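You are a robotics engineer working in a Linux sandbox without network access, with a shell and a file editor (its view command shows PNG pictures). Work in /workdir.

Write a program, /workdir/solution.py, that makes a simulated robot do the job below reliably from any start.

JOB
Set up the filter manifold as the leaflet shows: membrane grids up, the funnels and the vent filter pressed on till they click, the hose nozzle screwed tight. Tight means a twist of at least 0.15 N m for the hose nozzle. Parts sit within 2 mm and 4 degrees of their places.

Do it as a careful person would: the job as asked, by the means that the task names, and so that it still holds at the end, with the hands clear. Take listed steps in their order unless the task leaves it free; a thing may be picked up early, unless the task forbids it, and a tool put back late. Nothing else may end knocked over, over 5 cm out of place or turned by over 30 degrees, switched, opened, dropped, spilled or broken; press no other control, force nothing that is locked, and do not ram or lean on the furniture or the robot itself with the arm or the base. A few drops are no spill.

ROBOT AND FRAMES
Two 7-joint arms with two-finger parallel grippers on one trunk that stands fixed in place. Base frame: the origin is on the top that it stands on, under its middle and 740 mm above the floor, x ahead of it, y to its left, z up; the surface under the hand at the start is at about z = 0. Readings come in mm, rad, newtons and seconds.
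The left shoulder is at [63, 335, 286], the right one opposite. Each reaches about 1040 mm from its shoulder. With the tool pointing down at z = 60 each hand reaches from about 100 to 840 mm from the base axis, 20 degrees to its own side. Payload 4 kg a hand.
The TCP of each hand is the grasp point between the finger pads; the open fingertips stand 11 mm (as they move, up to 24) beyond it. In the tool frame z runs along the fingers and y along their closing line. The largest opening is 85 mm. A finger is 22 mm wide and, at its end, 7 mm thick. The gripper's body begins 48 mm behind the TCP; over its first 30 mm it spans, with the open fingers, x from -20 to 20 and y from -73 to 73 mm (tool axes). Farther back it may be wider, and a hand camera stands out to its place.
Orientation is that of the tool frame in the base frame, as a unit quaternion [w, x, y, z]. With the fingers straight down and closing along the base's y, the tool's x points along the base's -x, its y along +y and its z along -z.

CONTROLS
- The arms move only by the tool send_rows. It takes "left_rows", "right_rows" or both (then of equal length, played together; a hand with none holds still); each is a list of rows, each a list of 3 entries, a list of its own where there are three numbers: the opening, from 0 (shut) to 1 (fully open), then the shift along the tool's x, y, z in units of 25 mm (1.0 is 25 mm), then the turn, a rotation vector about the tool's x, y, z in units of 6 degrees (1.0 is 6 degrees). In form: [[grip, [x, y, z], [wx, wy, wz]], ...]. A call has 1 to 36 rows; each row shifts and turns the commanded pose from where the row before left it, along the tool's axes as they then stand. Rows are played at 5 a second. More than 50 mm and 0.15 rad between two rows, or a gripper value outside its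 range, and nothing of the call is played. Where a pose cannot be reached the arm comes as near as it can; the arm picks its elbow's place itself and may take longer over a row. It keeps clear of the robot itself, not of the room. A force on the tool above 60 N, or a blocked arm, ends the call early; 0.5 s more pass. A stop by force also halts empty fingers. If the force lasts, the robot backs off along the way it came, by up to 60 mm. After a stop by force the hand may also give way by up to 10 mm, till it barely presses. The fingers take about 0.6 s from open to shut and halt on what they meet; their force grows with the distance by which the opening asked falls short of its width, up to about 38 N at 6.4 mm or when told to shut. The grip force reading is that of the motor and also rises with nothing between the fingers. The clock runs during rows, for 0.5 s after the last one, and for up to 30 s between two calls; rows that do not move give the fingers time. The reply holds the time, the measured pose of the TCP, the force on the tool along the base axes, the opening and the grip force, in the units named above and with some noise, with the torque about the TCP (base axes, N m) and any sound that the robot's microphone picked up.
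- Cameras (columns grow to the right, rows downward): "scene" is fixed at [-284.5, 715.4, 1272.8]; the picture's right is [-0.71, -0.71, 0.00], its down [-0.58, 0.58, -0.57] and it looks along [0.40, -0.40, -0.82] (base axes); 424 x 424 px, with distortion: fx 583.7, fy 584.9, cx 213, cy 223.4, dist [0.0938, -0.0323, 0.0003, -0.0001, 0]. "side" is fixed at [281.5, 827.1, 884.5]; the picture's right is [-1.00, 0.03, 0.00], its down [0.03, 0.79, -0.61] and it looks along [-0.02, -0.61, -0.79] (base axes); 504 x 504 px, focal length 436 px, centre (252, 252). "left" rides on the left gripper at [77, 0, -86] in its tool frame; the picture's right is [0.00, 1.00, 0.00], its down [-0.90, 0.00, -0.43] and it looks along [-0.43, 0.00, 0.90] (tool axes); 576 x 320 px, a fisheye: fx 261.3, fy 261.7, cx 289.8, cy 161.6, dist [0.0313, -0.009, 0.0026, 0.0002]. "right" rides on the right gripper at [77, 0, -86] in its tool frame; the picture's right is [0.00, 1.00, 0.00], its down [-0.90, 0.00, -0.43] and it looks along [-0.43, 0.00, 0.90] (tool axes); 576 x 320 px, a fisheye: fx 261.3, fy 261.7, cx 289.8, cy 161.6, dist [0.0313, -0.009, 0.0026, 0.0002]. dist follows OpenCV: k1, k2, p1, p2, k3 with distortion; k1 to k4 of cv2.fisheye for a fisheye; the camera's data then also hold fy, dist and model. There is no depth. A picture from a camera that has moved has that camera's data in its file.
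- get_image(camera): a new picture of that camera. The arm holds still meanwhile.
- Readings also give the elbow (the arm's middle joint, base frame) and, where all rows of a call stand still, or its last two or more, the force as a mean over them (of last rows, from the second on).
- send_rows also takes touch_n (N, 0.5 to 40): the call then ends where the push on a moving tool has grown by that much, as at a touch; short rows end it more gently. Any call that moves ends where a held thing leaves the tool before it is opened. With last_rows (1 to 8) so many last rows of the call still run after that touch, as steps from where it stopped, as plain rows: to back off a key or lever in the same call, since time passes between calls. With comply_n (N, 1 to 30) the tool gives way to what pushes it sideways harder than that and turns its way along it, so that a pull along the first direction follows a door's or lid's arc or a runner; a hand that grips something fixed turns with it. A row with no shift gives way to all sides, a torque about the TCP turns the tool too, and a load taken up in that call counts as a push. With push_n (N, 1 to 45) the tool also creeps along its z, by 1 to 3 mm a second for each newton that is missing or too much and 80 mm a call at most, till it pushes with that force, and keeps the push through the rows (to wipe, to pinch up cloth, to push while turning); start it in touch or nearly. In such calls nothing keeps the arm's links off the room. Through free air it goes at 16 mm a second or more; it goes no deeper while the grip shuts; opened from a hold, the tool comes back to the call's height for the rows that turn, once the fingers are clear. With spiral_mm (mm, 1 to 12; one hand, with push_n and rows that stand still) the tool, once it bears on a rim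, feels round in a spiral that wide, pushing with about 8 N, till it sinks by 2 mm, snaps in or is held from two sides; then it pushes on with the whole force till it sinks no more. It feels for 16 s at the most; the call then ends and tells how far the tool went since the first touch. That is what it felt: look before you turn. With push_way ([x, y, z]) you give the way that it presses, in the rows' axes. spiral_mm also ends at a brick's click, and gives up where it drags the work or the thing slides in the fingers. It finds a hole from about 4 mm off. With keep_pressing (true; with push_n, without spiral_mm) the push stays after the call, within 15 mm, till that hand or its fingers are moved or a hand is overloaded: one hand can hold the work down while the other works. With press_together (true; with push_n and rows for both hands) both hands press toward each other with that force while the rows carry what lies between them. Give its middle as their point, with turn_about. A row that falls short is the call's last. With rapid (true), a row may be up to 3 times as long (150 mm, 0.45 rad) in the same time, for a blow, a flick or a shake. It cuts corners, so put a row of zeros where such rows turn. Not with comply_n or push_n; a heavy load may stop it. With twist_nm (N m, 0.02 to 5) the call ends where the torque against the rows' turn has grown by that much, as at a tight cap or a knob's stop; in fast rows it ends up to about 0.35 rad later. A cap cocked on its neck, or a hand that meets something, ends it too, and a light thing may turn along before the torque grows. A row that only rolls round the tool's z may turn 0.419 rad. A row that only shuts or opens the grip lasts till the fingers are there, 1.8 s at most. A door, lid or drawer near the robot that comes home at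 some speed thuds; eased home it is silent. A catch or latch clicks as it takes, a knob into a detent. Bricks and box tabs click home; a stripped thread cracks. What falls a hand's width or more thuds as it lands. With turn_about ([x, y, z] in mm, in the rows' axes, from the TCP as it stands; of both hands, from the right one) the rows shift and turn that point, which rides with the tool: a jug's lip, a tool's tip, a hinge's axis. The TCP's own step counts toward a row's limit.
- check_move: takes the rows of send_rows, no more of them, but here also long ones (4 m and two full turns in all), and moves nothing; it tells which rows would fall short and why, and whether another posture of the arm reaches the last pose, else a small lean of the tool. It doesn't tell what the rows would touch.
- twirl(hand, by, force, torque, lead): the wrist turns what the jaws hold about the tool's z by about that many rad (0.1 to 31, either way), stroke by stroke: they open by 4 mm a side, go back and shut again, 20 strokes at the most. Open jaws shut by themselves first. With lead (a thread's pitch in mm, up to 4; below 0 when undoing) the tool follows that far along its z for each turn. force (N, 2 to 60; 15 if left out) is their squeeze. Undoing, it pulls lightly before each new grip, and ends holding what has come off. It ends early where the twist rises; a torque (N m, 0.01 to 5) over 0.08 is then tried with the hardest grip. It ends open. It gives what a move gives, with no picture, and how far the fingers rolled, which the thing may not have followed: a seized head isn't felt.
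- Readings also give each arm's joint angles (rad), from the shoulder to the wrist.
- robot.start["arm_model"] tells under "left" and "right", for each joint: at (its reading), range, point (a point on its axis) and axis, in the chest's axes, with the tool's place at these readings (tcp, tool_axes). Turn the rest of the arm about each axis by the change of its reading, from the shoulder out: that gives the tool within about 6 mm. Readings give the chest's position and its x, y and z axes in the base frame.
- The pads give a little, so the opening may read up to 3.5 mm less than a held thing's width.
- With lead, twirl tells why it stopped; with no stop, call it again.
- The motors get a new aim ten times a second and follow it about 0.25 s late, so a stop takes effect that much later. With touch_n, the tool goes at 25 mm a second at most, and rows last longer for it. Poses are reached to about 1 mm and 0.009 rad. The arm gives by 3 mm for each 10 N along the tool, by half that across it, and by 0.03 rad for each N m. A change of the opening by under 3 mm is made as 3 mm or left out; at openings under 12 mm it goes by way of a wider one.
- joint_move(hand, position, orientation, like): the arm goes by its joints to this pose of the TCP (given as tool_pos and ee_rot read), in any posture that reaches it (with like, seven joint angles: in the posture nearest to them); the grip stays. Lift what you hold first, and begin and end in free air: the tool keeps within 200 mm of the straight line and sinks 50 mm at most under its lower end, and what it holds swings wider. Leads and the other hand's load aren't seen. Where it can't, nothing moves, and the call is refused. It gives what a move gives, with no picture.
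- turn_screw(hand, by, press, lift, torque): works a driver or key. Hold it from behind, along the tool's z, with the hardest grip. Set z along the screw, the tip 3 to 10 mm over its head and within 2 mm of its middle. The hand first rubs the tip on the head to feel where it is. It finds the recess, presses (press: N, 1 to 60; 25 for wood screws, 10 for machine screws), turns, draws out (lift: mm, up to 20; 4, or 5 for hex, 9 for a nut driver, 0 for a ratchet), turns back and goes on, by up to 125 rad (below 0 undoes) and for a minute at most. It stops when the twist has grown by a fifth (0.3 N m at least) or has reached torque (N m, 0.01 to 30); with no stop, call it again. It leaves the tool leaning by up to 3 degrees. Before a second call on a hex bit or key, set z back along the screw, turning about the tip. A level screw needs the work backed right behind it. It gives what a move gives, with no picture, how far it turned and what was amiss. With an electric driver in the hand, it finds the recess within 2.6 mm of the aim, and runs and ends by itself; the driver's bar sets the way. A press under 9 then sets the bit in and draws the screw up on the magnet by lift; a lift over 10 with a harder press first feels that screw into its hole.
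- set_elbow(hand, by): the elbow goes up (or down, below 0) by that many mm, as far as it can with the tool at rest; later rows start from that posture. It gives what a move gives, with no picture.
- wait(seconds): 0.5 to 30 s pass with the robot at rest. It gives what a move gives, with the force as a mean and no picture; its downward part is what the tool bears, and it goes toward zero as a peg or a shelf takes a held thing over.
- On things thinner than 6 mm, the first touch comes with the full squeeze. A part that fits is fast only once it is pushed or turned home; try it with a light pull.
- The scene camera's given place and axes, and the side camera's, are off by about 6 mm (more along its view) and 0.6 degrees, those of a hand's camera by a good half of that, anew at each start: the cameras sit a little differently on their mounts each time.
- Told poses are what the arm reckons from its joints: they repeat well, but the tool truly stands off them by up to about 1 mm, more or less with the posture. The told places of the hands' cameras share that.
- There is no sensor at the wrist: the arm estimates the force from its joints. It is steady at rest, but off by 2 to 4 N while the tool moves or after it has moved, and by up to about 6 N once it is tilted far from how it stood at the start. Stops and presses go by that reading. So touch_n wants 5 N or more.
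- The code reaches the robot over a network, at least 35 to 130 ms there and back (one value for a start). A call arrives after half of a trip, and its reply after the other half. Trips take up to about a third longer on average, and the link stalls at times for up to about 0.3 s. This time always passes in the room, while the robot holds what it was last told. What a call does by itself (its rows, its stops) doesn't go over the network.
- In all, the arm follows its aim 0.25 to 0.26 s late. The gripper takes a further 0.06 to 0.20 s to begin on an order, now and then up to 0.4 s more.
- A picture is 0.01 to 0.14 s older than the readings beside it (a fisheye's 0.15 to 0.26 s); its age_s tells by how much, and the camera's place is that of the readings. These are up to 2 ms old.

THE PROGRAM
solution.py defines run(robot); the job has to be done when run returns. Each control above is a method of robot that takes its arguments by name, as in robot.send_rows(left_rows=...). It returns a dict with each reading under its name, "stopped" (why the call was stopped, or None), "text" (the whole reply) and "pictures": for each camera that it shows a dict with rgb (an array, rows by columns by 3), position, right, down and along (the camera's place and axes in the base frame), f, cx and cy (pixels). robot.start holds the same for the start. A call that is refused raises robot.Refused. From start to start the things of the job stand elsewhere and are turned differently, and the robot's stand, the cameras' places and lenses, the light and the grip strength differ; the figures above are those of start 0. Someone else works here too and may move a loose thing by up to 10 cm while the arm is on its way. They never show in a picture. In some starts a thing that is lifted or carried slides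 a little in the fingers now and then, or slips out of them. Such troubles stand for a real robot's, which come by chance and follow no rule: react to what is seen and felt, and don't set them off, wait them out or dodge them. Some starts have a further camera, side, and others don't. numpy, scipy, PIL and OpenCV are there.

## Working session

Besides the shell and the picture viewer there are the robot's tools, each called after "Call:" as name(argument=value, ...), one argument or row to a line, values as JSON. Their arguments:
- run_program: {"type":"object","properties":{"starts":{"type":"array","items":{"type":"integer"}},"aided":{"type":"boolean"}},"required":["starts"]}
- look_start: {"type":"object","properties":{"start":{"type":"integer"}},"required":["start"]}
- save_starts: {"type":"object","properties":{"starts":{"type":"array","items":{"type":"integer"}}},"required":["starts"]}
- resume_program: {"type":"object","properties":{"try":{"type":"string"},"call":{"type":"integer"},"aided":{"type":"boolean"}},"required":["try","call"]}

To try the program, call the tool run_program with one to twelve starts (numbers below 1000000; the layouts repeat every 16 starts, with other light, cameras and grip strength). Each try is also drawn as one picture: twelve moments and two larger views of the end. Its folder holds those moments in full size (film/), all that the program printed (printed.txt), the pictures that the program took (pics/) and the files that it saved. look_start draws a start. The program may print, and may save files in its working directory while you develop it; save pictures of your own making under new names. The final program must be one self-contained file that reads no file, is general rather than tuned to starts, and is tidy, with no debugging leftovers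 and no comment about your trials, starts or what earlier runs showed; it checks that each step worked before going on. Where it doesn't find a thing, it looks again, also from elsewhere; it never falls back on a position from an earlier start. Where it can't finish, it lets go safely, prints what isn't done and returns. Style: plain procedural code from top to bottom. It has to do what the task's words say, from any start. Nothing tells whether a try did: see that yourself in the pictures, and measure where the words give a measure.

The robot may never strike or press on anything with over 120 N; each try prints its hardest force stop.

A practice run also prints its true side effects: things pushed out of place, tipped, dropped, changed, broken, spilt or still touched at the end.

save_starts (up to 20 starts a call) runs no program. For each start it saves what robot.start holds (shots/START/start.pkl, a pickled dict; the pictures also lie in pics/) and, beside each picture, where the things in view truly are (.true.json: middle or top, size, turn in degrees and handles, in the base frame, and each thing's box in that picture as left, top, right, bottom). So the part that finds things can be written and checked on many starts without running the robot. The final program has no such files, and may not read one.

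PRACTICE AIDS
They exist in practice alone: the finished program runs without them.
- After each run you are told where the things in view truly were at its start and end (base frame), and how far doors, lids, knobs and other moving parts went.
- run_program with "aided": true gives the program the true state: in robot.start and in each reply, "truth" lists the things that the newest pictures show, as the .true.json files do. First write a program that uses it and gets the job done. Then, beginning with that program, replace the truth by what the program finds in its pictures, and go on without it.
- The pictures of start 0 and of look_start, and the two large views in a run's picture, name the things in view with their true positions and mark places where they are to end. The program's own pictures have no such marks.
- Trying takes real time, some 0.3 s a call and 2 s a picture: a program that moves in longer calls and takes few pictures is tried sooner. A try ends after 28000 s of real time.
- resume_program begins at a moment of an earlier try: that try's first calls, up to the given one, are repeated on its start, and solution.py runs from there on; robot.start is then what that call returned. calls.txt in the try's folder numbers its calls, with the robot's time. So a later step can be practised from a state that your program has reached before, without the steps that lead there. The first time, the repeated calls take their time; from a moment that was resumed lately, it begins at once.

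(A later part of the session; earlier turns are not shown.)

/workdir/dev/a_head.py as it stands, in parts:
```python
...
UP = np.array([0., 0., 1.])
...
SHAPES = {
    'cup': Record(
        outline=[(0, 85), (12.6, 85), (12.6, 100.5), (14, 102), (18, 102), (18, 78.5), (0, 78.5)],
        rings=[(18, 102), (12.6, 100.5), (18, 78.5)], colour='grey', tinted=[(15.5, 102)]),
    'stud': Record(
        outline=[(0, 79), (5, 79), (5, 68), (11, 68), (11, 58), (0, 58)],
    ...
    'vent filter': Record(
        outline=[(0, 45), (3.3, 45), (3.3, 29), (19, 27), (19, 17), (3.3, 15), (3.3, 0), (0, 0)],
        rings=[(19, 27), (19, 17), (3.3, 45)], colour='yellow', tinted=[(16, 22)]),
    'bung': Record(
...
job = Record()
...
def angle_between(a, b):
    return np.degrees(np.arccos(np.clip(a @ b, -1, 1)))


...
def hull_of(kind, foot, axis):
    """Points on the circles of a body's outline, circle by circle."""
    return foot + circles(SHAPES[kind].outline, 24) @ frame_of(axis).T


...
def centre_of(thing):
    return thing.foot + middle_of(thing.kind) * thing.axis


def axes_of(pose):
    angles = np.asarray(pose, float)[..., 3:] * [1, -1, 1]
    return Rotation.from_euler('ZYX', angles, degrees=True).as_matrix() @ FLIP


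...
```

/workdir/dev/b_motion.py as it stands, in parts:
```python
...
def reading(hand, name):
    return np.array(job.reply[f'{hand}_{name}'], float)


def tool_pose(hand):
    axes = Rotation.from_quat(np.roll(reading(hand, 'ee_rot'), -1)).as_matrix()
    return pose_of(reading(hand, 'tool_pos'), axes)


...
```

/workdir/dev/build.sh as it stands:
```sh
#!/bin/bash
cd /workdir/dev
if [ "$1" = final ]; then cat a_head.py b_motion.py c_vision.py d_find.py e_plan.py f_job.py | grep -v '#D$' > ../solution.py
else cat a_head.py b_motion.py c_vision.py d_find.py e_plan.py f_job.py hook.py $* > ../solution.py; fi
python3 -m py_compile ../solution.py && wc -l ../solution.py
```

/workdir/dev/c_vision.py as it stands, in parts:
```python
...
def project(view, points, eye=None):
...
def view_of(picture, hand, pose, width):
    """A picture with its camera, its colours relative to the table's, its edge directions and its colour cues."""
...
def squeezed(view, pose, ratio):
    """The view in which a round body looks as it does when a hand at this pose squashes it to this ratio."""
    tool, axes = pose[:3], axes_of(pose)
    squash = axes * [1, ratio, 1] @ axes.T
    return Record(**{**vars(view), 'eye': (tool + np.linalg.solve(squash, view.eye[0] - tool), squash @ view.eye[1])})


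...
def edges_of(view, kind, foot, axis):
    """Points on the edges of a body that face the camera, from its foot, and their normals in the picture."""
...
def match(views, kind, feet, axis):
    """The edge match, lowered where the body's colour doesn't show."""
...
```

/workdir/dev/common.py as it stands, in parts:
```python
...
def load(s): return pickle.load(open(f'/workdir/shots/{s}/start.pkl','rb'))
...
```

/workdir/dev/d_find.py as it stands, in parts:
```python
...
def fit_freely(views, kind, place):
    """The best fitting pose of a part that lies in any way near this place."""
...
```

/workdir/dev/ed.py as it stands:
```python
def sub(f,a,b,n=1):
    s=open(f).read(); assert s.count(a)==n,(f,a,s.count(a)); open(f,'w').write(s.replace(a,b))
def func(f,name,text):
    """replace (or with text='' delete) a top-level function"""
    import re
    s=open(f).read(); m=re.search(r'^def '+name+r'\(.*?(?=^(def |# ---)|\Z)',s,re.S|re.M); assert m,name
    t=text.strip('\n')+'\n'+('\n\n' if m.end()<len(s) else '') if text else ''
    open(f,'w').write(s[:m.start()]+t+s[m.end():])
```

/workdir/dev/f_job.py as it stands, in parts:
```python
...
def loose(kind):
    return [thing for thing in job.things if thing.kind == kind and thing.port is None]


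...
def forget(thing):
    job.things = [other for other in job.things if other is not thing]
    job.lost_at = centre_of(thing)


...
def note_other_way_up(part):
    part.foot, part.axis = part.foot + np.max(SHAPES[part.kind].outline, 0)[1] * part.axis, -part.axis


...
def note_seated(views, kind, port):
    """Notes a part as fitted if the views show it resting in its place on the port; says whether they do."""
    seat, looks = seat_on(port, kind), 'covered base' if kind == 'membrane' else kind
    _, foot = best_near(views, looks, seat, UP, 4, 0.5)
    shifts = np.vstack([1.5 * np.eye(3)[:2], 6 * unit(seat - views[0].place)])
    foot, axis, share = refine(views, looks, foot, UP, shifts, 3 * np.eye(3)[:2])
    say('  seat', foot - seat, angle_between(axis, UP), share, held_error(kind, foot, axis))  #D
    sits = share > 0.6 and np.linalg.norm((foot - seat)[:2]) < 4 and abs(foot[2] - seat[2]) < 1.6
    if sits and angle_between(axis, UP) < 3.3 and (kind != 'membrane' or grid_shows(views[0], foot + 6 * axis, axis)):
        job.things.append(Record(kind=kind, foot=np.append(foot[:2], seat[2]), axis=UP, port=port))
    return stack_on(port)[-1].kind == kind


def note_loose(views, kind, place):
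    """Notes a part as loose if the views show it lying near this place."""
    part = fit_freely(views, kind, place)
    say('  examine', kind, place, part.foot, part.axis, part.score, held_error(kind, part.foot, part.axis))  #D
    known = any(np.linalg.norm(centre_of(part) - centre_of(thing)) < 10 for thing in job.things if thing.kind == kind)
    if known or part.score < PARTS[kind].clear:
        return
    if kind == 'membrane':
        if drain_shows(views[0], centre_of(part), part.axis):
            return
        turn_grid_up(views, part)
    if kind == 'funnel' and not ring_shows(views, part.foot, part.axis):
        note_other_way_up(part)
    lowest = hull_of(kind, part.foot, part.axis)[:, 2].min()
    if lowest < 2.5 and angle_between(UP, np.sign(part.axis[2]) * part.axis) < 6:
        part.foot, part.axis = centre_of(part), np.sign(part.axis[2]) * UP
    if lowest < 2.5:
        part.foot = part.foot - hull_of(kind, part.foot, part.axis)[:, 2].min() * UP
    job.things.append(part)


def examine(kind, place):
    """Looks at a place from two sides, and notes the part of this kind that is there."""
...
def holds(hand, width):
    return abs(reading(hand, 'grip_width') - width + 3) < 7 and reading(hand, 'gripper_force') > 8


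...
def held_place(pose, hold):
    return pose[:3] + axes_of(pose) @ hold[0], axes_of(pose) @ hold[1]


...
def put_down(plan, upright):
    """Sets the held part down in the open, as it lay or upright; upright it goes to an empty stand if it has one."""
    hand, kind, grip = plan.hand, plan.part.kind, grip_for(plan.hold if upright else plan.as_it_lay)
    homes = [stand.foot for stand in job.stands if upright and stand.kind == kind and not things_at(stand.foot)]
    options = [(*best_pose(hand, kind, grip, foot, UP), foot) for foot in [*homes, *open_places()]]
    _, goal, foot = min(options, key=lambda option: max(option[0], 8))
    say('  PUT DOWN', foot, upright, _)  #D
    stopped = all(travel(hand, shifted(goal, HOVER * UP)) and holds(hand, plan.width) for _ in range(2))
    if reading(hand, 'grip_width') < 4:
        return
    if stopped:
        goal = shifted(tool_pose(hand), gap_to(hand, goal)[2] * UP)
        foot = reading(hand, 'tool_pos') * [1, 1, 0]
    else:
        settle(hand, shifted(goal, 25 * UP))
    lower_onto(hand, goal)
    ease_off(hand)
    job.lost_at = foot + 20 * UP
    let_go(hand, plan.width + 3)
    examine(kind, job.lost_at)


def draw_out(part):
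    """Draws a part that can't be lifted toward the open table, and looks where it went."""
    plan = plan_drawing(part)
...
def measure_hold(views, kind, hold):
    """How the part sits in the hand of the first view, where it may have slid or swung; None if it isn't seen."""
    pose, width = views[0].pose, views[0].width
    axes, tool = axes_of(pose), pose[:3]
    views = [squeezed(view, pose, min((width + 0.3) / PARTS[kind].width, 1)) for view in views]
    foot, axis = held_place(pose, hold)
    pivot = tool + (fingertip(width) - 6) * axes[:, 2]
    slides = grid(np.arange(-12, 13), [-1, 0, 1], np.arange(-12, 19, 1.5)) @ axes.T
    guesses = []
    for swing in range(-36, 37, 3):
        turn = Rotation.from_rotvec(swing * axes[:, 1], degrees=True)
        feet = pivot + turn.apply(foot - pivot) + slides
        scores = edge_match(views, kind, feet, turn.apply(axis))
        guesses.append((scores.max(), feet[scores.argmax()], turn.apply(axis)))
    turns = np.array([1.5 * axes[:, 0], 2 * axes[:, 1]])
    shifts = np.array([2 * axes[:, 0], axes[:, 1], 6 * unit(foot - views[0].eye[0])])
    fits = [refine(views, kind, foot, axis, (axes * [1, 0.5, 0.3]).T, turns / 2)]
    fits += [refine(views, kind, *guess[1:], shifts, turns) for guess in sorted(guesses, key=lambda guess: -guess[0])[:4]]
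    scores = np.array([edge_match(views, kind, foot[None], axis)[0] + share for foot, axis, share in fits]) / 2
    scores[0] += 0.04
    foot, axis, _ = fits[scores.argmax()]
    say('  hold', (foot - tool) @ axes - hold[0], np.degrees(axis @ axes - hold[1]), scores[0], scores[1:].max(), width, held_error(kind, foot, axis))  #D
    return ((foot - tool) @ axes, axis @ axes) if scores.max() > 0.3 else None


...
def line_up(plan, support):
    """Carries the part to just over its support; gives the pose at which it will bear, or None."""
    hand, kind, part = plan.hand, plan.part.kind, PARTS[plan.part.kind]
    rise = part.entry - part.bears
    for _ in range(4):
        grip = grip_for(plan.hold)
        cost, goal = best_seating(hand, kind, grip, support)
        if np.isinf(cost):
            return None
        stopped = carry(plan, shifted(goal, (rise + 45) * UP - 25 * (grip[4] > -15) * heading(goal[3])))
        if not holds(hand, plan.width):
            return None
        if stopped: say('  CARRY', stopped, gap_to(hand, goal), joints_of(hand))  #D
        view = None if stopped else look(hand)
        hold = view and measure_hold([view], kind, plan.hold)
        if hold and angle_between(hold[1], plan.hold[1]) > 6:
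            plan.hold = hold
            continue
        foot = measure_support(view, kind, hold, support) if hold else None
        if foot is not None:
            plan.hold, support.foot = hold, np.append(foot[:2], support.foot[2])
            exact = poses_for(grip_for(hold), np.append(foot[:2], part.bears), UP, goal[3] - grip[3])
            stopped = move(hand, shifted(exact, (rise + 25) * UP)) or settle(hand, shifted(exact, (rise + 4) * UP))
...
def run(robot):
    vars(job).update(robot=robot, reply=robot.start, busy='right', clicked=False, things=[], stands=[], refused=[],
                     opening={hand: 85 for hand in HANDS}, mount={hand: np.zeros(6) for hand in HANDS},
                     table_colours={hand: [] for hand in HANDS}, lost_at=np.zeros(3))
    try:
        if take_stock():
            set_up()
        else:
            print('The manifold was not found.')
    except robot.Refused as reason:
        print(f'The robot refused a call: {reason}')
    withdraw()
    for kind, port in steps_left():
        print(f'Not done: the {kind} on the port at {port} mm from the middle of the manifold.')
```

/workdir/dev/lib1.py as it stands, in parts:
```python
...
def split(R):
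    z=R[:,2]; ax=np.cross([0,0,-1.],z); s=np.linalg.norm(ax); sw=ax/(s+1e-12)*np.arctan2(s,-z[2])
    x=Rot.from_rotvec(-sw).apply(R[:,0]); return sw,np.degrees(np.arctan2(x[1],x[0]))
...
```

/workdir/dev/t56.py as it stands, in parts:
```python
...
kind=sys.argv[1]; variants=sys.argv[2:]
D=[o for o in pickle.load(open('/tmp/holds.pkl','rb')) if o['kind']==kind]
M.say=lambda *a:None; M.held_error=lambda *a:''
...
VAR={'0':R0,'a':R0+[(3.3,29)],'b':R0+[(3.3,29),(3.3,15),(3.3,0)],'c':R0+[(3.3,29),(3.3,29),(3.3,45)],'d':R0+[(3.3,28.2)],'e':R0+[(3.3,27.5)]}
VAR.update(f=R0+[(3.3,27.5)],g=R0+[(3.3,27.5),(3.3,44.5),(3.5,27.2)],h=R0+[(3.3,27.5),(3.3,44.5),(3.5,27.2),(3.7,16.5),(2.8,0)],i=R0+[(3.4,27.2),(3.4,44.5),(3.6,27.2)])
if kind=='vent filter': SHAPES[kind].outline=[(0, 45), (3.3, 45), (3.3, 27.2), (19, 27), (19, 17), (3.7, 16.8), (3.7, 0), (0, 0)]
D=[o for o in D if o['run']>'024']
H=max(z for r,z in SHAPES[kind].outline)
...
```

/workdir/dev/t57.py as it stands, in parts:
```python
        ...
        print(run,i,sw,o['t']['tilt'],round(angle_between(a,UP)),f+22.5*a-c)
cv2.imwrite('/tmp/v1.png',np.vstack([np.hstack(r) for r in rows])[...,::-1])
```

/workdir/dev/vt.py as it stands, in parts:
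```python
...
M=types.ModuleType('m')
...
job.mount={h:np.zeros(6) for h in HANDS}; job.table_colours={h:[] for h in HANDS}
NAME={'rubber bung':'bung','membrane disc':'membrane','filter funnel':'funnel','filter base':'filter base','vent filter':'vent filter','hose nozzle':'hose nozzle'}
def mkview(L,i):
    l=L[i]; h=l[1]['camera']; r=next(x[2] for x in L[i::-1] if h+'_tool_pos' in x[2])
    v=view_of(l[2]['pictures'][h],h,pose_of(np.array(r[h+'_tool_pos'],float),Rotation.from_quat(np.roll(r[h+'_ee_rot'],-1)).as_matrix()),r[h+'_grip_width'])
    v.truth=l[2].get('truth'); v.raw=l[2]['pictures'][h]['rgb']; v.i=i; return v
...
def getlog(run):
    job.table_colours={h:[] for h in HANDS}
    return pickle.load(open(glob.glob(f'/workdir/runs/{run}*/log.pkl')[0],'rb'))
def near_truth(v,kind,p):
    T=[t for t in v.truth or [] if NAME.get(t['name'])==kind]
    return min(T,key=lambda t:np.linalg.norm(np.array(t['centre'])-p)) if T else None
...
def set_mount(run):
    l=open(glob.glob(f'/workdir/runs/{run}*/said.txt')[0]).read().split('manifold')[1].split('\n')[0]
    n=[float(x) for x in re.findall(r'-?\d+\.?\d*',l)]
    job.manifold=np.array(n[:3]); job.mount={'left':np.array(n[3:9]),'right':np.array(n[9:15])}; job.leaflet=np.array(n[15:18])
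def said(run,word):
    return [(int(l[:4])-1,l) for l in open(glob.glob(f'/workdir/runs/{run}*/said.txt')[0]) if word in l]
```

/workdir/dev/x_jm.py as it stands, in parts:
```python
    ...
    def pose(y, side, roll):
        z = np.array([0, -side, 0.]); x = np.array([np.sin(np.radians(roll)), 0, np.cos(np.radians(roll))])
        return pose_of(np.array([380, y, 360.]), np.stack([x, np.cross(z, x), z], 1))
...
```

```bash
cd /workdir/dev && for r in 005_start8 006_start8 012_start32; do echo == $r; grep -n "twirl(" ../runs/$r/solution.py | cut -c1-200; (cat ../runs/$r/printed.txt; cat ../runs/$r/said.txt 2>/dev/null) | grep -iE "twist|twirl|roll|stroke" | cut -c1-330 | head -8; done; for f in $(grep -l "'d',m1-m2" ../runs/*/solution.py); do d=$(dirname $f); echo $d; tail -16 $d/said.txt | cut -c1-260; done
```

```text
== 005_start8
89:        S['r']=robot.twirl(hand=h,by=3.14,force=15,lead=1.5); show(h,'twirl'); tr('nozzle')
twirl r [244.5 -54.6  99.7]  F [0.1, 0.3, 0.6] M [-0.04, 0.03, 0.18] w 41.7 0.1 t 51.4 [ 1.5  0.5  0.7  2.2 -0.5  0.6 -2.6]  ['fingers rolled: 3.142', 'strokes: 2']
twirl r [243.8 -56.3  98.9]  F [2.2, -0.9, -0.7] M [0.0, 0.33, -0.03] w 41.7 0.0 t 69.9 [ 1.5  0.4  0.7  2.2 -0.5  0.6 -2.6]  ['fingers rolled: 3.142', 'strokes: 2']
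twirl r [244.9 -54.1  98.1]  F [-0.9, 0.8, 1.3] M [-0.07, -0.23, -0.09] w 41.7 0.0 t 88.0 [ 1.5  0.5  0.7  2.2 -0.5  0.6 -2.6]  ['fingers rolled: 3.142', 'strokes: 2']
twirl r [243.6 -55.9  97.3]  F [0.1, 0.1, -1.8] M [-0.11, -0.04, 0.0] w 41.7 0.0 t 106.3 [ 1.5  0.5  0.6  2.2 -0.5  0.6 -2.6]  ['fingers rolled: 3.142', 'strokes: 2']
twirl r [244.7 -54.3  96.7]  F [0.4, 0.3, -0.7] M [-0.07, -0.02, -0.08] w 41.7 0.2 t 124.5 [ 1.5  0.5  0.6  2.2 -0.5  0.6 -2.6]  ['fingers rolled: 3.142', 'strokes: 2']
== 006_start8
83:    S['r']=robot.twirl(hand=h,by=6.28,force=15,lead=2); show(h,'twirl'); tr('nozzle','manif')
84:    S['r']=robot.twirl(hand=h,by=3,force=30,lead=2,torque=0.25); show(h,'twirl'); tr('nozzle','manif')
twirl r [244.1 -55.2  96.3]  F [0.4, -1.0, -0.5] M [0.1, 0.14, 0.07] w 41.7 0.1 t 168.4 [ 1.   0.4  0.   2.2 -0.   0.6 -0.9] it turns too hard, or the strokes slip, at about 0.36 N m ['fingers rolled: 4.102', 'strokes: 5', 'stopped: it turns too hard, or the strokes slip, at about 0.36 N m']
twirl r [244.4 -55.2  96.3]  F [-0.1, 1.3, -1.1] M [-0.16, 0.01, 0.05] w 41.7 0.2 t 180.1 [ 1.   0.4  0.   2.2 -0.1  0.6 -1. ] the twist at the wrist rose to the torque asked for ['fingers rolled: 0.035', 'strokes: 2', 'stopped: the twist at the wrist rose to the torque asked for']
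== 012_start32
1120:        job.reply=robot.twirl(hand=hand,by=1.5,force=60,torque=t,lead=2); say(t,job.reply['stopped'],[l for l in job.reply['text'].split('\n') if not l.startswith(('left','right','chest'))])
 236 0.30 the twist at the wrist rose to the torque asked for [time_s: 471.9 fingers rolled: 0.035 strokes: 2 stopped: the twist at the wrist rose to the torque asked for]
 237 0.60 None [time_s: 480.9 fingers rolled: 1.501 strokes: 2]
 238 1 None [time_s: 496.3 fingers rolled: 1.501 strokes: 2]
 239 2 None [time_s: 522.5 fingers rolled: 1.501 strokes: 2]
../runs/012_start32
 145 18 0.05 0.03 0.07 d -0.04 gap -0.20 [3.5 -3.6 2.5] 34.3 None [69.0 166.0] []
 150 19 -0.04 -0.02 0.00 d -0.02 gap -0.20 [2.7 -2.3 1.9] 33.5 None  []
 156 20 0.05 0.14 0.16 d -0.02 gap -0.05 [1.4 -1.2 1.1] 33.6 None [69.0 76.0] []
 164 21 -0.04 -0.03 0.08 d -0.11 gap -0.05 [2.6 3.0 0.90] 33.7 None [69.0 31.0] []
 175 22 -0.08 -0.12 -0.11 d -0.01 gap -0.30 [-0.50 -0.90 2.2] 33.9 None [68.0 -14.0] []
 186 23 0.08 0.18 -0.02 d 0.20 gap -0.46 [3.3 -3.4 3.6] 33.3 None [68.0 -58.0] []
 192 24 -0.07 0.05 0.00 d 0.05 gap -0.20 [0.20 -1.3 2.3] 34.2 None [68.0 -67.0] []
 198 25 0.01 0.09 0.09 d 0.00 gap 0.05 [3.1 -1.5 1.5] 33.6 None [68.0 -67.0] []
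 209 26 -0.13 0.26 0.11 d 0.15 gap -0.30 [3.3 -1.3 1.3] 34.0 None [68.0 -67.0] []
 217 27 0.11 0.13 0.05 d 0.08 gap -0.30 [2.8 -1.5 1.8] 34.3 None [68.0 -67.0] []
 225 28 0.05 0.15 -0.02 d 0.17 gap -0.20 [2.8 -2.3 1.4] 34.0 None [68.0 -67.0] []
 232 29 0.07 0.03 -0.03 d 0.06 gap 0.11 [3.8 0.50 1.6] 34.1 None [68.0 -67.0] []
 236 0.30 the twist at the wrist rose to the torque asked for [time_s: 471.9 fingers rolled: 0.035 strokes: 2 stopped: the twist at the wrist rose to the torque asked for]
 237 0.60 None [time_s: 480.9 fingers rolled: 1.501 strokes: 2]
 238 1 None [time_s: 496.3 fingers rolled: 1.501 strokes: 2]
 239 2 None [time_s: 522.5 fingers rolled: 1.501 strokes: 2]
```

```bash
cd /workdir/dev && export OMP_NUM_THREADS=1 OPENBLAS_NUM_THREADS=1 && cat > t58.py <<'E'
from vt import *
kind='vent filter'
D=[o for o in pickle.load(open('/tmp/holds.pkl','rb')) if o['kind']==kind]
M.say=lambda *a:None; M.held_error=lambda *a:''
print(sorted((round(o['pose'][4]),o['run'][-7:],o['i']) for o in D)[:8])
D.sort(key=lambda o:o['pose'][4])
rows=[[],[]]
SHAPES[kind].outline=[(0, 45), (3.3, 45), (3.3, 27.2), (19, 27), (19, 17), (3.7, 16.8), (3.7, 0), (0, 0)]
SHAPES[kind].rings=[(19, 27), (19, 17), (3.3, 45),(3.3,27.5),(3.3,44.5),(3.5,27.2)]
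for o in [D[0],D[2],D[3]]:
    job.table_colours={o['hand']:list(o['colours'])}; job.mount={o['hand']:o['mount']}
    v=view_of(o['pic'],o['hand'],o['pose'],o['width']); v.raw=o['pic']['rgb']
    A=axes_of(v.pose); c=np.array(o['t']['centre'],float)
    h=measure_hold([v],kind,((c-22.5*UP-v.pose[:3])@A,UP@A))
    f,a=held_place(v.pose,h)
    s=squeezed(v,v.pose,min((v.width+.3)/38,1))
    for r in (0,1):
        zz=4; im=np.ascontiguousarray(cv2.resize(v.raw,None,fx=zz,fy=zz,interpolation=cv2.INTER_CUBIC))
        if r:
            p,n=edges_of(s,kind,f,a)
            for q in (project(s,f+p)+.5)*zz-.5: cv2.circle(im,tuple(int(x) for x in np.rint(q)),1,(255,0,255),-1)
        c0=np.rint(project(v,c)*zz).astype(int); hh=220
        im=np.pad(im,((hh,hh),(hh,hh),(0,0))); rows[r].append(im[c0[1]:c0[1]+2*hh,c0[0]:c0[0]+2*hh])
    print(o['run'],o['i'],o['t']['tilt'],round(angle_between(a,UP)),f+22.5*a-c)
cv2.imwrite('/tmp/v1.png',np.vstack([np.hstack(r) for r in rows])[...,::-1])
E
python3 t58.py
```

```text
[(-48, 'start63', 176), (-48, 'start63', 176), (-24, 'start59', 255), (-24, 'start63', 117), (-24, 'start63', 117), (-24, 'start65', 135), (-24, 'start69', 242), (-24, 'start75', 250)]
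043_start63 176 1 6 [2.25 5.03 0.79]
048_start79 346 1 0 [-0.29  0.96  0.4 ]
043_start63 117 0 0 [-1.52  3.13 -0.27]
```

View /tmp/v1.png

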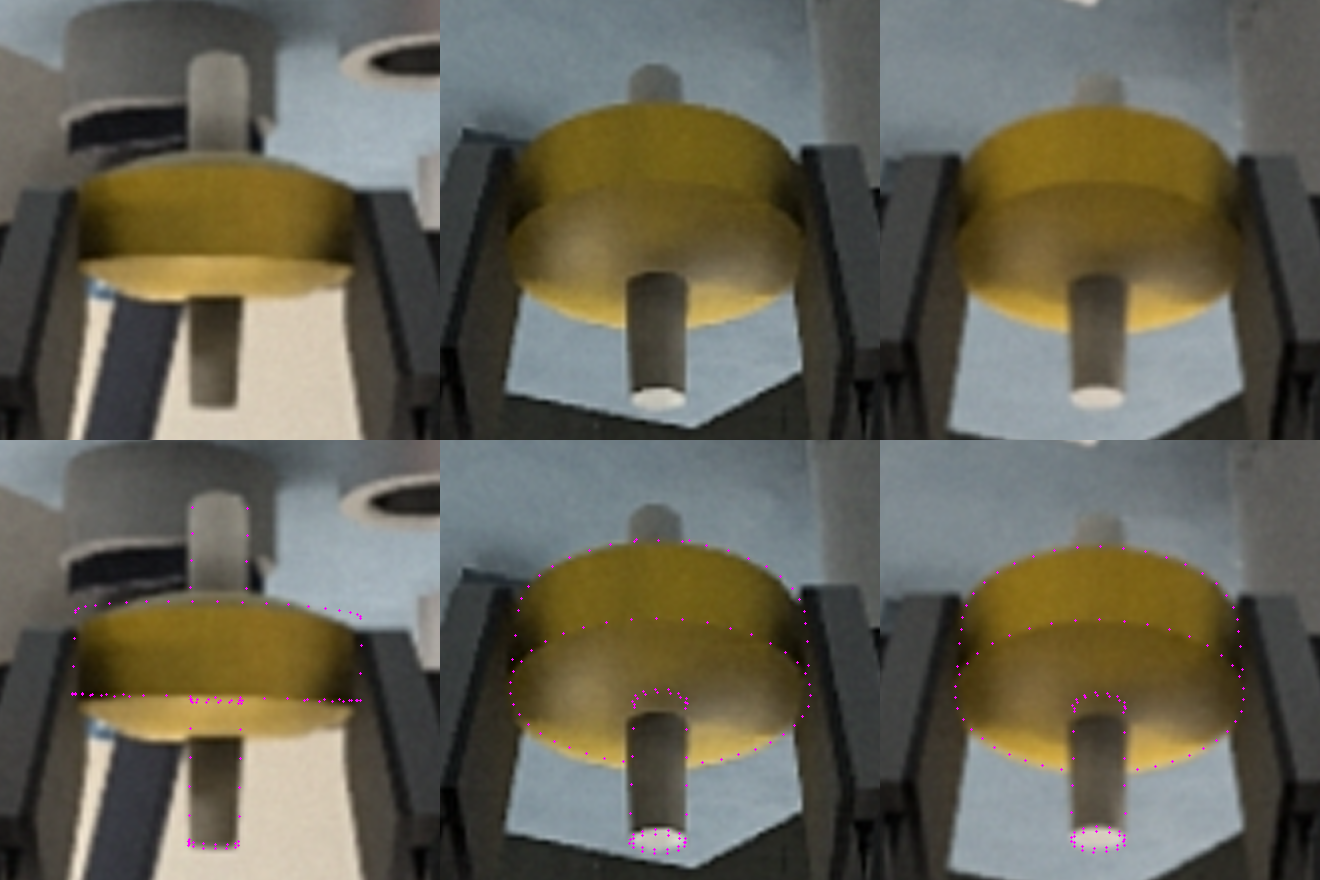

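```bash
cd /workdir/dev && export OMP_NUM_THREADS=1 OPENBLAS_NUM_THREADS=1 && python3 - <<'E'
s=open('t56.py').read()
a=s.index("VAR.update"); b=s.index("D=[o for o in D if o['run']>'024']")
s=s[:a]+"""B=[(19,27),(19,17)]
VAR.update(f=B+[(3.1,45),(3.6,30.7)],g=B+[(3.1,45),(3.6,30.7),(3.7,13.3),(3.2,0)],h=B+[(3.1,45),(3.6,30.7),(3.2,44.5),(3.8,30.5),(3.7,13.3),(3.2,0)],i=B+[(3.1,45),(3.6,30),(3.7,14),(3.2,0)])
if kind=='vent filter': SHAPES[kind].outline=[(0, 45), (3.1, 45), (3.6, 30.7), (19, 27), (19, 17), (3.7, 13.3), (3.7, 0), (0, 0)]
"""+s[b:]
open('t56.py','w').write(s)
E
( python3 t56.py "vent filter" f g > /tmp/o1.txt &  python3 t56.py "vent filter" h i > /tmp/o2.txt; wait); cat /tmp/o1.txt /tmp/o2.txt
```

```text
    f 043_start65 251 3 0.0 [24. 23. 25.  1.]
    f 048_start76 545 1 2.0 [ 1.  3. 22.  4.]
f 47 bad [1 1 2 0] median [0.62 0.97 0.97 1.06] p90 [1.73 2.26 2.09 2.23]
    g 043_start65 251 3 0.0 [24. 22. 25.  2.]
    g 048_start76 545 1 2.0 [ 0.  3. 22.  3.]
g 47 bad [1 1 2 0] median [0.69 1.04 1.02 1.03] p90 [2.16 2.23 2.33 2.42]
    h 043_start65 251 3 0.0 [25. 23. 25.  1.]
h 47 bad [1 1 1 0] median [0.48 0.92 1.11 0.93] p90 [2.22 2.19 1.88 1.92]
i 47 bad [0 0 0 0] median [0.6  0.99 0.99 1.03] p90 [1.84 2.12 2.4  2.12]
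```

```bash
cd /workdir/dev && export OMP_NUM_THREADS=1 OPENBLAS_NUM_THREADS=1 && mkdir -p old/v048 && cp ?_*.py old/v048/ && cat > /tmp/e1.py <<'E'
from ed import *
import re
sub('a_head.py',"""        outline=[(0, 45), (3.3, 45), (3.3, 29), (19, 27), (19, 17), (3.3, 15), (3.3, 0), (0, 0)],
        rings=[(19, 27), (19, 17), (3.3, 45)], colour='yellow', tinted=[(16, 22)]),""",
"""        outline=[(0, 45), (3.1, 45), (3.6, 30.5), (19, 27), (19, 17), (3.7, 13.5), (3.7, 0), (0, 0)],
        rings=[(19, 27), (19, 17), (3.1, 45), (3.6, 30), (3.7, 14), (3.2, 0)], colour='yellow', tinted=[(16, 22)]),""")
sub('f_job.py',"""    scores[0] += 0.04
""","""    scores -= [0.004 * angle_between(fit[1], axis) for fit in fits]  # a disc looks much the same at two tilts
    scores[0] += 0.04
""")
sub('f_job.py',"""    rise = part.entry - part.bears
    for _ in range(4):""","""    rise, as_gripped = part.entry - part.bears, plan.hold
    for _ in range(4):""")
sub('f_job.py',"measure_hold([view], kind, plan.hold)","measure_hold([view], kind, as_gripped)")
func('f_job.py','holds','''def holds(hand, plan):
    """Whether the fingers press on the part's full width; a rubber bung gives more than the others."""
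    squash = plan.width - reading(hand, 'grip_width')
    return -4 < squash < (15 if plan.part.kind == 'bung' else 10) and reading(hand, 'gripper_force') > 8
''')
s=open('f_job.py').read(); s=re.sub(r'holds\((\w+|plan\.hand), plan\.width\)',r'holds(\1, plan)',s); open('f_job.py','w').write(s)
sub('f_job.py',"and abs(foot[2] - seat[2]) < 1.6","and -3.5 < foot[2] - seat[2] < 1.8")
sub('f_job.py',"    job.lost_at = centre_of(thing)\n","    job.lost_at, job.lost_axis = centre_of(thing), thing.axis\n")
sub('f_job.py',"""    lowest = hull_of(kind, part.foot, part.axis)[:, 2].min()
    if lowest < 2.5 and angle""","""    if kind == 'vent filter' and part.axis @ job.lost_axis < 0:  # its two ends look alike
        note_other_way_up(part)
    lowest = hull_of(kind, part.foot, part.axis)[:, 2].min()
    if lowest < 2.5 and angle""")
sub('f_job.py',"    job.lost_at = foot + 20 * UP\n","    job.lost_at, job.lost_axis = foot + 20 * UP, held_place(tool_pose(hand), plan.hold)[1]\n")
sub('f_job.py',"""        examine(kind, job.lost_at)
    for part in loose(kind) if kind == 'vent filter' else ():
        if part.axis[2] > 0.9:  # its two ends look alike, but only one of them clicks
            note_other_way_up(part)
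""","""        job.lost_axis = -UP  # a vent filter clicks with only one of its ends
        examine(kind, job.lost_at)
""")
sub('f_job.py',"lost_at=np.zeros(3))","lost_at=np.zeros(3), lost_axis=UP)")
E
PYTHONPATH=. python3 /tmp/e1.py && grep -n "holds(" f_job.py | cut -c1-140 && ./build.sh && sed -i "s/^if kind=='vent filter': SHAPES.*//" t56.py && ( python3 t56.py "vent filter" 0 > /tmp/o1.txt &  python3 t56.py "membrane" 0 > /tmp/o2.txt; wait); cat /tmp/o1.txt /tmp/o2.txt; head -30 t23.py
```

```text
255:def holds(hand, plan):
306:        if holds(hand, plan) and not nudge(hand, HOVER * UP, 8, touch_n=15):
341:    stopped = all(travel(hand, shifted(goal, HOVER * UP)) and holds(hand, plan) for _ in range(2))
439:    if holds(taker, plan):
447:    taken = swing_to(plan.hand, plan.meeting[0]) and holds(plan.hand, plan) and take_over(plan)
454:    return taken and holds(plan.hand, plan)
495:        if not holds(hand, plan):
525:        if on_rim and plan.part.kind != 'membrane' and holds(hand, plan) and not job.clicked:
528:        if job.clicked or -gap_to(hand, goal)[2] < allowed and holds(hand, plan):
1769 ../solution.py
    0 043_start65 251 3 0.0 [ 1. 23.  1.  1.]
    0 048_start76 250 2 8.0 [ 0.  1. 16.  1.]
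    0 048_start76 256 1 8.0 [ 1.  2. 16.  1.]
0 47 bad [0 1 2 0] median [0.53 1.02 1.03 0.91] p90 [1.82 2.15 2.71 1.78]
    0 024_start53 424 1 -0.0 [ 0. 12. 14.  1.]
    0 024_start53 466 0 -0.0 [ 2.  2. 18.  2.]
    0 024_start58 506 1 0.0 [ 0. 11. 12.  1.]
    0 024_start59 510 1 0.0 [ 1.  1. 11.  1.]
    0 025_start60 522 0 0.0 [ 1. 15. 14.  3.]
    0 025_start60 633 3 -1.0 [ 0.  9. 12.  1.]
    0 025_start61 424 1 0.0 [ 1. 12. 14.  9.]
    0 025_start62 689 0 0.0 [ 0. 12. 12.  2.]
    0 043_start62 530 0 0.0 [ 0.  1. 27.  1.]
    0 043_start65 822 1 -0.0 [ 0. 12. 12.  1.]
    0 047_start69 414 1 0.0 [ 0. 12. 15.  0.]
    0 047_start69 456 1 0.0 [ 0.  3. 12.  2.]
    0 048_start71 419 1 -0.0 [ 0. 11.  0.  2.]
    0 048_start71 441 2 0.0 [ 0.  2. 14.  2.]
    0 048_start74 535 1 0.0 [ 0.  9. 27.  1.]
    0 048_start76 837 1 -8.0 [ 0. 15. 12.  2.]
    0 048_start78 436 1 -0.0 [ 0. 12. 24.  1.]
    0 048_start80 452 1 0.0 [ 9. 15. 21.  0.]
    0 048_start82 445 2 -0.0 [ 0. 14.  1.  2.]
    0 048_start82 463 1 -0.0 [ 0. 12. 15.  1.]
0 81 bad [ 1 15 18  1] median [0.29 1.36 1.61 0.76] p90 [ 0.79 11.86 14.38  2.1 ]
from vt import *
rng=np.random.default_rng(0); P=rng.uniform(-80,80,(5,6))*[1,1,1,2,1,2]; print(np.abs(pose_of(P[:,:3],axes_of(P))-P).max(), pose_of(P[0,:3],axes_of(P[0]))-P[0])
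out=[]
M.say=lambda *a: out.append(a)
for run in sys.argv[1:]:
  for d in sorted(glob.glob(f'/workdir/runs/{run}*')):
    run=d.split('/')[-1]; L=getlog(run); set_mount(run)
    V=[]
    for i,l in enumerate(L):
        if l[0]=='get_image':
            V.append(i)
            if len(V)==6: break
    V=[mkview(L,i) for i in V]
    job.things=[Record(kind=kind, foot=port_place(port), axis=UP, port=port) for port, kind in PORTS.items()]
    out.clear()
    for kind in ('bung', 'hose nozzle', 'vent filter', 'membrane', 'filter base', 'funnel'): note_parts(V,kind)
    T=truth(int(run.split('start')[1])%16)
    s=[]
    for k in PARTS:
        e=[min(np.linalg.norm(np.array(t['centre'][:2])-p.foot[:2]) for t in T if NAME.get(t['name'])==k) for p in loose(k)]
        s.append(f"{k[:3]} n{len(e)} s{min([p.score for p in loose(k)],default=0):.2f} e{max(e,default=0):.0f}")
    print(run,' | '.join(s), job.leaflet, find_leaflet(V))
```

```bash
cd /workdir/dev && export OMP_NUM_THREADS=1 OPENBLAS_NUM_THREADS=1 && ( python3 t23.py 047 048_start71 048_start72 048_start73 048_start74 > /tmp/o1.txt &  python3 t23.py 048_start75 048_start76 048_start77 048_start78 048_start79 048_start8 > /tmp/o2.txt; wait); cat /tmp/o1.txt /tmp/o2.txt | cut -c1-150; grep -h "noted vent" ../runs/04[78]*/said.txt | awk '{printf "%s ",$NF}'
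cat > t59.py <<'E'
# re-runs the free fit of the vent filter on the logged close views
from vt import *
M.say=lambda *a:None
for path in sorted(glob.glob('/workdir/runs/04[3-8]*/said.txt')):
    run=path.split('/')[3]; S=said(run,'examine vent filter')
    if not S or 'manifold [' not in open(path).read(): continue
    L=getlog(run); set_mount(run); idx=[i for i,l in enumerate(L) if l[0]=='get_image']
    for i in idx[:6]: mkview(L,i)
    for n,l in S:
        vs=[mkview(L,i) for i in [i for i in idx if i<=n][-2:]]
        place=np.array([float(x) for x in re.findall(r'\[(.*?)\]',l)[0].split()])
        p=fit_freely(vs,'vent filter',place); t=near_truth(vs[-1],'vent filter',place)
        if t: print(run,n,'score %.2f'%p.score,'tilt',round(angle_between(p.axis,UP)),t['tilt'],'err',(p.foot+22.5*p.axis-t['centre']).round(1),'| was',l.split('] ')[3][:4])
E
python3 t59.py
```

```text
2.842170943040401e-14 [ 0.  0.  0. -0.  0.  0.]
047_start67 hos n1 s0.66 e1 | ven n1 s0.71 e1 | bun n3 s0.78 e1 | fil n3 s0.74 e2 | mem n3 s0.96 e1 | fun n3 s0.57 e2 [ 450. -224.   12.] [ 450. -224.
047_start68 hos n1 s0.60 e0 | ven n1 s0.68 e0 | bun n3 s0.79 e1 | fil n3 s0.68 e2 | mem n3 s0.97 e1 | fun n3 s0.57 e1 [442.   0. -12.] [442.   0. -12.
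047_start69 hos n1 s0.49 e1 | ven n1 s0.51 e1 | bun n3 s0.67 e2 | fil n3 s0.63 e4 | mem n3 s0.94 e3 | fun n3 s0.50 e2 [410. 144.   0.] [410. 144.   0.
047_start70 hos n1 s0.51 e1 | ven n1 s0.63 e2 | bun n3 s0.80 e2 | fil n3 s0.66 e2 | mem n3 s0.97 e1 | fun n3 s0.50 e1 [442.   0.   0.] [442.   0.   0.
048_start71 hos n1 s0.56 e0 | ven n1 s0.56 e1 | bun n3 s0.74 e2 | fil n3 s0.68 e1 | mem n3 s0.96 e1 | fun n3 s0.50 e1 [482. 176.  -9.] [482. 176.  -9.
048_start72 hos n1 s0.54 e1 | ven n1 s0.63 e2 | bun n3 s0.80 e2 | fil n3 s0.69 e2 | mem n3 s0.96 e1 | fun n3 s0.58 e1 [442. 192.  -6.] [442. 192.  -6.
048_start73 hos n1 s0.51 e0 | ven n1 s0.66 e1 | bun n3 s0.65 e1 | fil n3 s0.70 e1 | mem n3 s0.94 e3 | fun n3 s0.49 e1 [ 386. -256.   -6.] [ 386. -256.
048_start74 hos n1 s0.58 e0 | ven n1 s0.71 e1 | bun n3 s0.83 e2 | fil n3 s0.69 e2 | mem n3 s0.96 e1 | fun n3 s0.61 e1 [458. -48.   9.] [458. -48.   9.
2.842170943040401e-14 [ 0.  0.  0. -0.  0.  0.]
048_start75 hos n1 s0.56 e1 | ven n1 s0.65 e1 | bun n3 s0.79 e1 | fil n3 s0.70 e2 | mem n3 s0.96 e4 | fun n3 s0.61 e4 [ 466. -128.   15.] [ 466. -128.
048_start76 hos n1 s0.55 e0 | ven n1 s0.70 e1 | bun n3 s0.72 e1 | fil n3 s0.69 e1 | mem n3 s0.83 e3 | fun n3 s0.50 e1 [ 474. -176.   15.] [ 474. -176.
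048_start77 hos n1 s0.57 e0 | ven n1 s0.56 e3 | bun n3 s0.76 e2 | fil n3 s0.66 e2 | mem n3 s0.96 e1 | fun n3 s0.52 e2 [474. 144.   3.] [474. 144.   3.
048_start78 hos n1 s0.51 e1 | ven n1 s0.63 e1 | bun n3 s0.79 e2 | fil n3 s0.68 e1 | mem n3 s0.97 e1 | fun n3 s0.57 e1 [474.  64. -15.] [474.  64. -15.
048_start79 hos n1 s0.54 e1 | ven n1 s0.53 e1 | bun n3 s0.81 e2 | fil n3 s0.75 e3 | mem n3 s0.96 e2 | fun n3 s0.56 e2 [458. 160.   6.] [458. 160.   6.
048_start80 hos n1 s0.54 e0 | ven n1 s0.59 e1 | bun n3 s0.80 e2 | fil n3 s0.63 e2 | mem n3 s0.97 e1 | fun n3 s0.50 e3 [434.  48.   9.] [434.  48.   9.
048_start81 hos n1 s0.58 e1 | ven n1 s0.68 e1 | bun n3 s0.71 e1 | fil n3 s0.70 e1 | mem n3 s0.96 e1 | fun n3 s0.60 e1 [482. -64.  12.] [482. -64.  12.
048_start82 hos n1 s0.57 e1 | ven n1 s0.64 e3 | bun n3 s0.72 e1 | fil n3 s0.68 e2 | mem n3 s0.97 e1 | fun n3 s0.48 e1 [474.  96.   9.] [474.  96.   9.
0.71 0.70 0.54 0.65 0.59 0.65 0.67 0.72 0.65 0.70 0.59 0.66 0.56 0.62 0.70 0.67 043_start62 144 score 0.86 tilt 179 0 err [-1.3 -0.9 -0.4] | was 0.88
043_start62 237 score 0.84 tilt 179 180 err [ 0.2  0.3 -1. ] | was 0.84
043_start63 140 score 0.58 tilt 145 36 err [0.2 0.5 0.9] | was 0.61
043_start65 158 score 0.84 tilt 180 0 err [-0.8  0.6 -0.7] | was 0.87
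043_start65 215 score 0.88 tilt 180 0 err [ 0.7  0.5 -1. ] | was 0.89
043_start65 313 score 0.04 tilt 81 49 err [48.  22.9 65.2] | was 0.05
043_start65 340 score 0.71 tilt 48 49 err [-1.   0.2  0.5] | was 0.76
043_start65 419 score 0.83 tilt 179 180 err [-0.8  0.6 -1. ] | was 0.84
045_start63 140 score 0.58 tilt 145 36 err [0.2 0.5 0.9] | was 0.61
048_start73 272 score 0.87 tilt 180 0 err [ 0.  -0.5 -0.2] | was 0.90
048_start73 372 score 0.80 tilt 179 180 err [-0.3  0.3 -1.4] | was 0.82
048_start76 277 score 0.85 tilt 180 0 err [-1.4  0.  -0.4] | was 0.87
048_start76 383 score 0.83 tilt 179 180 err [ 0.  -1.6 -0.9] | was 0.85
048_start76 480 score 0.00 tilt 11 49 err [150.7  -4.8  53.2] | was 0.00
048_start76 498 score 0.82 tilt 49 49 err [-0.6 -1.4 -0.3] | was 0.84
048_start76 517 score 0.78 tilt 132 49 err [-0.6 -0.7 -1.4] | was 0.85
048_start76 595 score 0.80 tilt 179 180 err [-1.  -0.3 -1.1] | was 0.82
048_start76 626 score 0.86 tilt 179 180 err [-0.2  0.1 -1.3] | was 0.89
```

```bash
cd /workdir/dev && cat > /tmp/q6.py <<'E'
import glob,re,collections,numpy as np
R=collections.defaultdict(list)
for f in sorted(glob.glob('/workdir/runs/0[24][4-8]*/said.txt')):
    kind=''
    for l in open(f):
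        m=re.match(r'\s*\d+ (hose nozzle|vent filter|bung|filter base|membrane|funnel) -?\d+ (\w+)',l)
        if m: kind=m.group(1); how=m.group(2)
        m=re.search(r'sight (.*?) \[.*?\] \[.*?\] (\S+) err \[(.*?)\] tilt (\d+)',l)
        if m and int(m.group(4))<3:
            e=np.array(m.group(3).split(),float)
            if np.linalg.norm(e)<8: R['sight '+m.group(1)].append(float(m.group(2)))
        m=re.search(r'support (.*?) \[(.*?)\] (\S+)',l)
        if m: R['support '+kind].append(float(m.group(3))); R['supportshift '+kind].append(np.linalg.norm(np.array(m.group(2).split(),float)))
        m=re.search(r'hold \[.*?\] \[.*?\] (\S+) (\S+)',l)
        if m: R['hold '+kind].append(max(float(m.group(1)),float(m.group(2))))
        m=re.search(r'grid (\S+)',l)
        if m: R['grid '+kind].append(float(m.group(1)))
        m=re.search(r'noted (.*?) \[.*?\] (\S+)',l)
        if m: R['noted '+m.group(1)].append(float(m.group(2)))
for k in sorted(R): print('%-26s'%k,len(R[k]),np.percentile(R[k],[0,2,10,50,90,100]).round(2))
E
python3 /tmp/q6.py; grep -hE "TRAVEL|CARRY|LINE UP|TAKER|NOT PICKED" ../runs/04[78]*/said.txt | cut -c1-200; grep -c spiral ../runs/04[78]*/said.txt | tr '\n' ' ' | sed 's/..\/runs\///g; s/\/said.txt//g'
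```

```text
grid funnel                51 [10.  15.9 18.3 31.8 45.9 52.7]
grid membrane              160 [ 2.7   2.9  17.67 34.4  50.42 66.9 ]
hold bung                  78 [0.7  0.71 0.74 0.81 0.86 0.91]
hold filter base           76 [0.69 0.7  0.73 0.8  0.86 0.89]
hold funnel                68 [0.48 0.52 0.58 0.63 0.72 0.79]
hold hose nozzle           34 [0.63 0.66 0.72 0.81 0.85 0.86]
hold membrane              77 [0.64 0.65 0.73 0.83 0.9  0.95]
hold vent filter           61 [0.64 0.65 0.69 0.76 0.86 0.91]
noted bung                 84 [0.65 0.67 0.73 0.8  0.83 0.85]
noted filter base          84 [0.62 0.63 0.66 0.7  0.75 0.78]
noted funnel               84 [0.45 0.49 0.5  0.58 0.64 0.66]
noted hose nozzle          27 [0.49 0.49 0.51 0.55 0.59 0.66]
noted membrane             84 [0.82 0.91 0.96 0.97 0.97 0.98]
noted vent filter          28 [0.49 0.51 0.54 0.64 0.7  0.72]
sight bung                 82 [0.75 0.8  0.84 0.87 0.9  0.91]
sight filter base          76 [0.68 0.74 0.76 0.8  0.85 0.87]
sight funnel               76 [0.09 0.11 0.36 0.65 0.75 0.8 ]
sight hose nozzle          33 [0.73 0.74 0.75 0.78 0.81 0.83]
sight membrane             73 [0.89 0.94 0.94 0.95 0.96 0.97]
sight vent filter          25 [0.74 0.76 0.78 0.82 0.85 0.85]
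support bung               76 [0.65 0.72 0.78 0.86 0.92 0.95]
support filter base        74 [0.86 0.89 0.93 0.96 0.98 1.  ]
support funnel             66 [0.53 0.57 0.62 0.7  0.87 0.93]
support hose nozzle        29 [0.46 0.62 0.76 0.9  0.97 0.98]
support membrane           73 [0.81 0.83 0.86 0.9  0.97 0.99]
support vent filter        32 [0.53 0.64 0.75 0.9  0.97 0.98]
supportshift bung          76 [0.08 0.14 0.3  0.8  1.66 2.98]
supportshift filter base   74 [0.11 0.14 0.36 1.22 2.11 3.41]
supportshift funnel        66 [0.03 0.43 0.78 2.26 4.51 5.66]
supportshift hose nozzle   29 [0.09 0.1  0.13 0.33 1.48 2.52]
supportshift membrane      73 [0.03 0.16 0.49 1.4  2.39 3.32]
supportshift vent filter   32 [0.32 0.33 0.47 1.36 2.06 6.24]
 301   NOT PICKED None None [0.36 0.26 0.29 -0.15 0.21 -0.25] [17 32 23 136 -20 32 23]
 276   NOT PICKED None None [0.09 -0.20 -0.64 -0.08 -0.40 -0.20] [-95 -54 -154 77 -30 47 25]
047_start67:0 047_start68:0 047_start69:2 047_start70:1 048_start71:1 048_start72:0 048_start73:1 048_start74:0 048_start75:2 048_start76:4 048_start77:3 048_start78:1 048_start79:1 048_start80:1 048_start81:2 048_start82:0 
```

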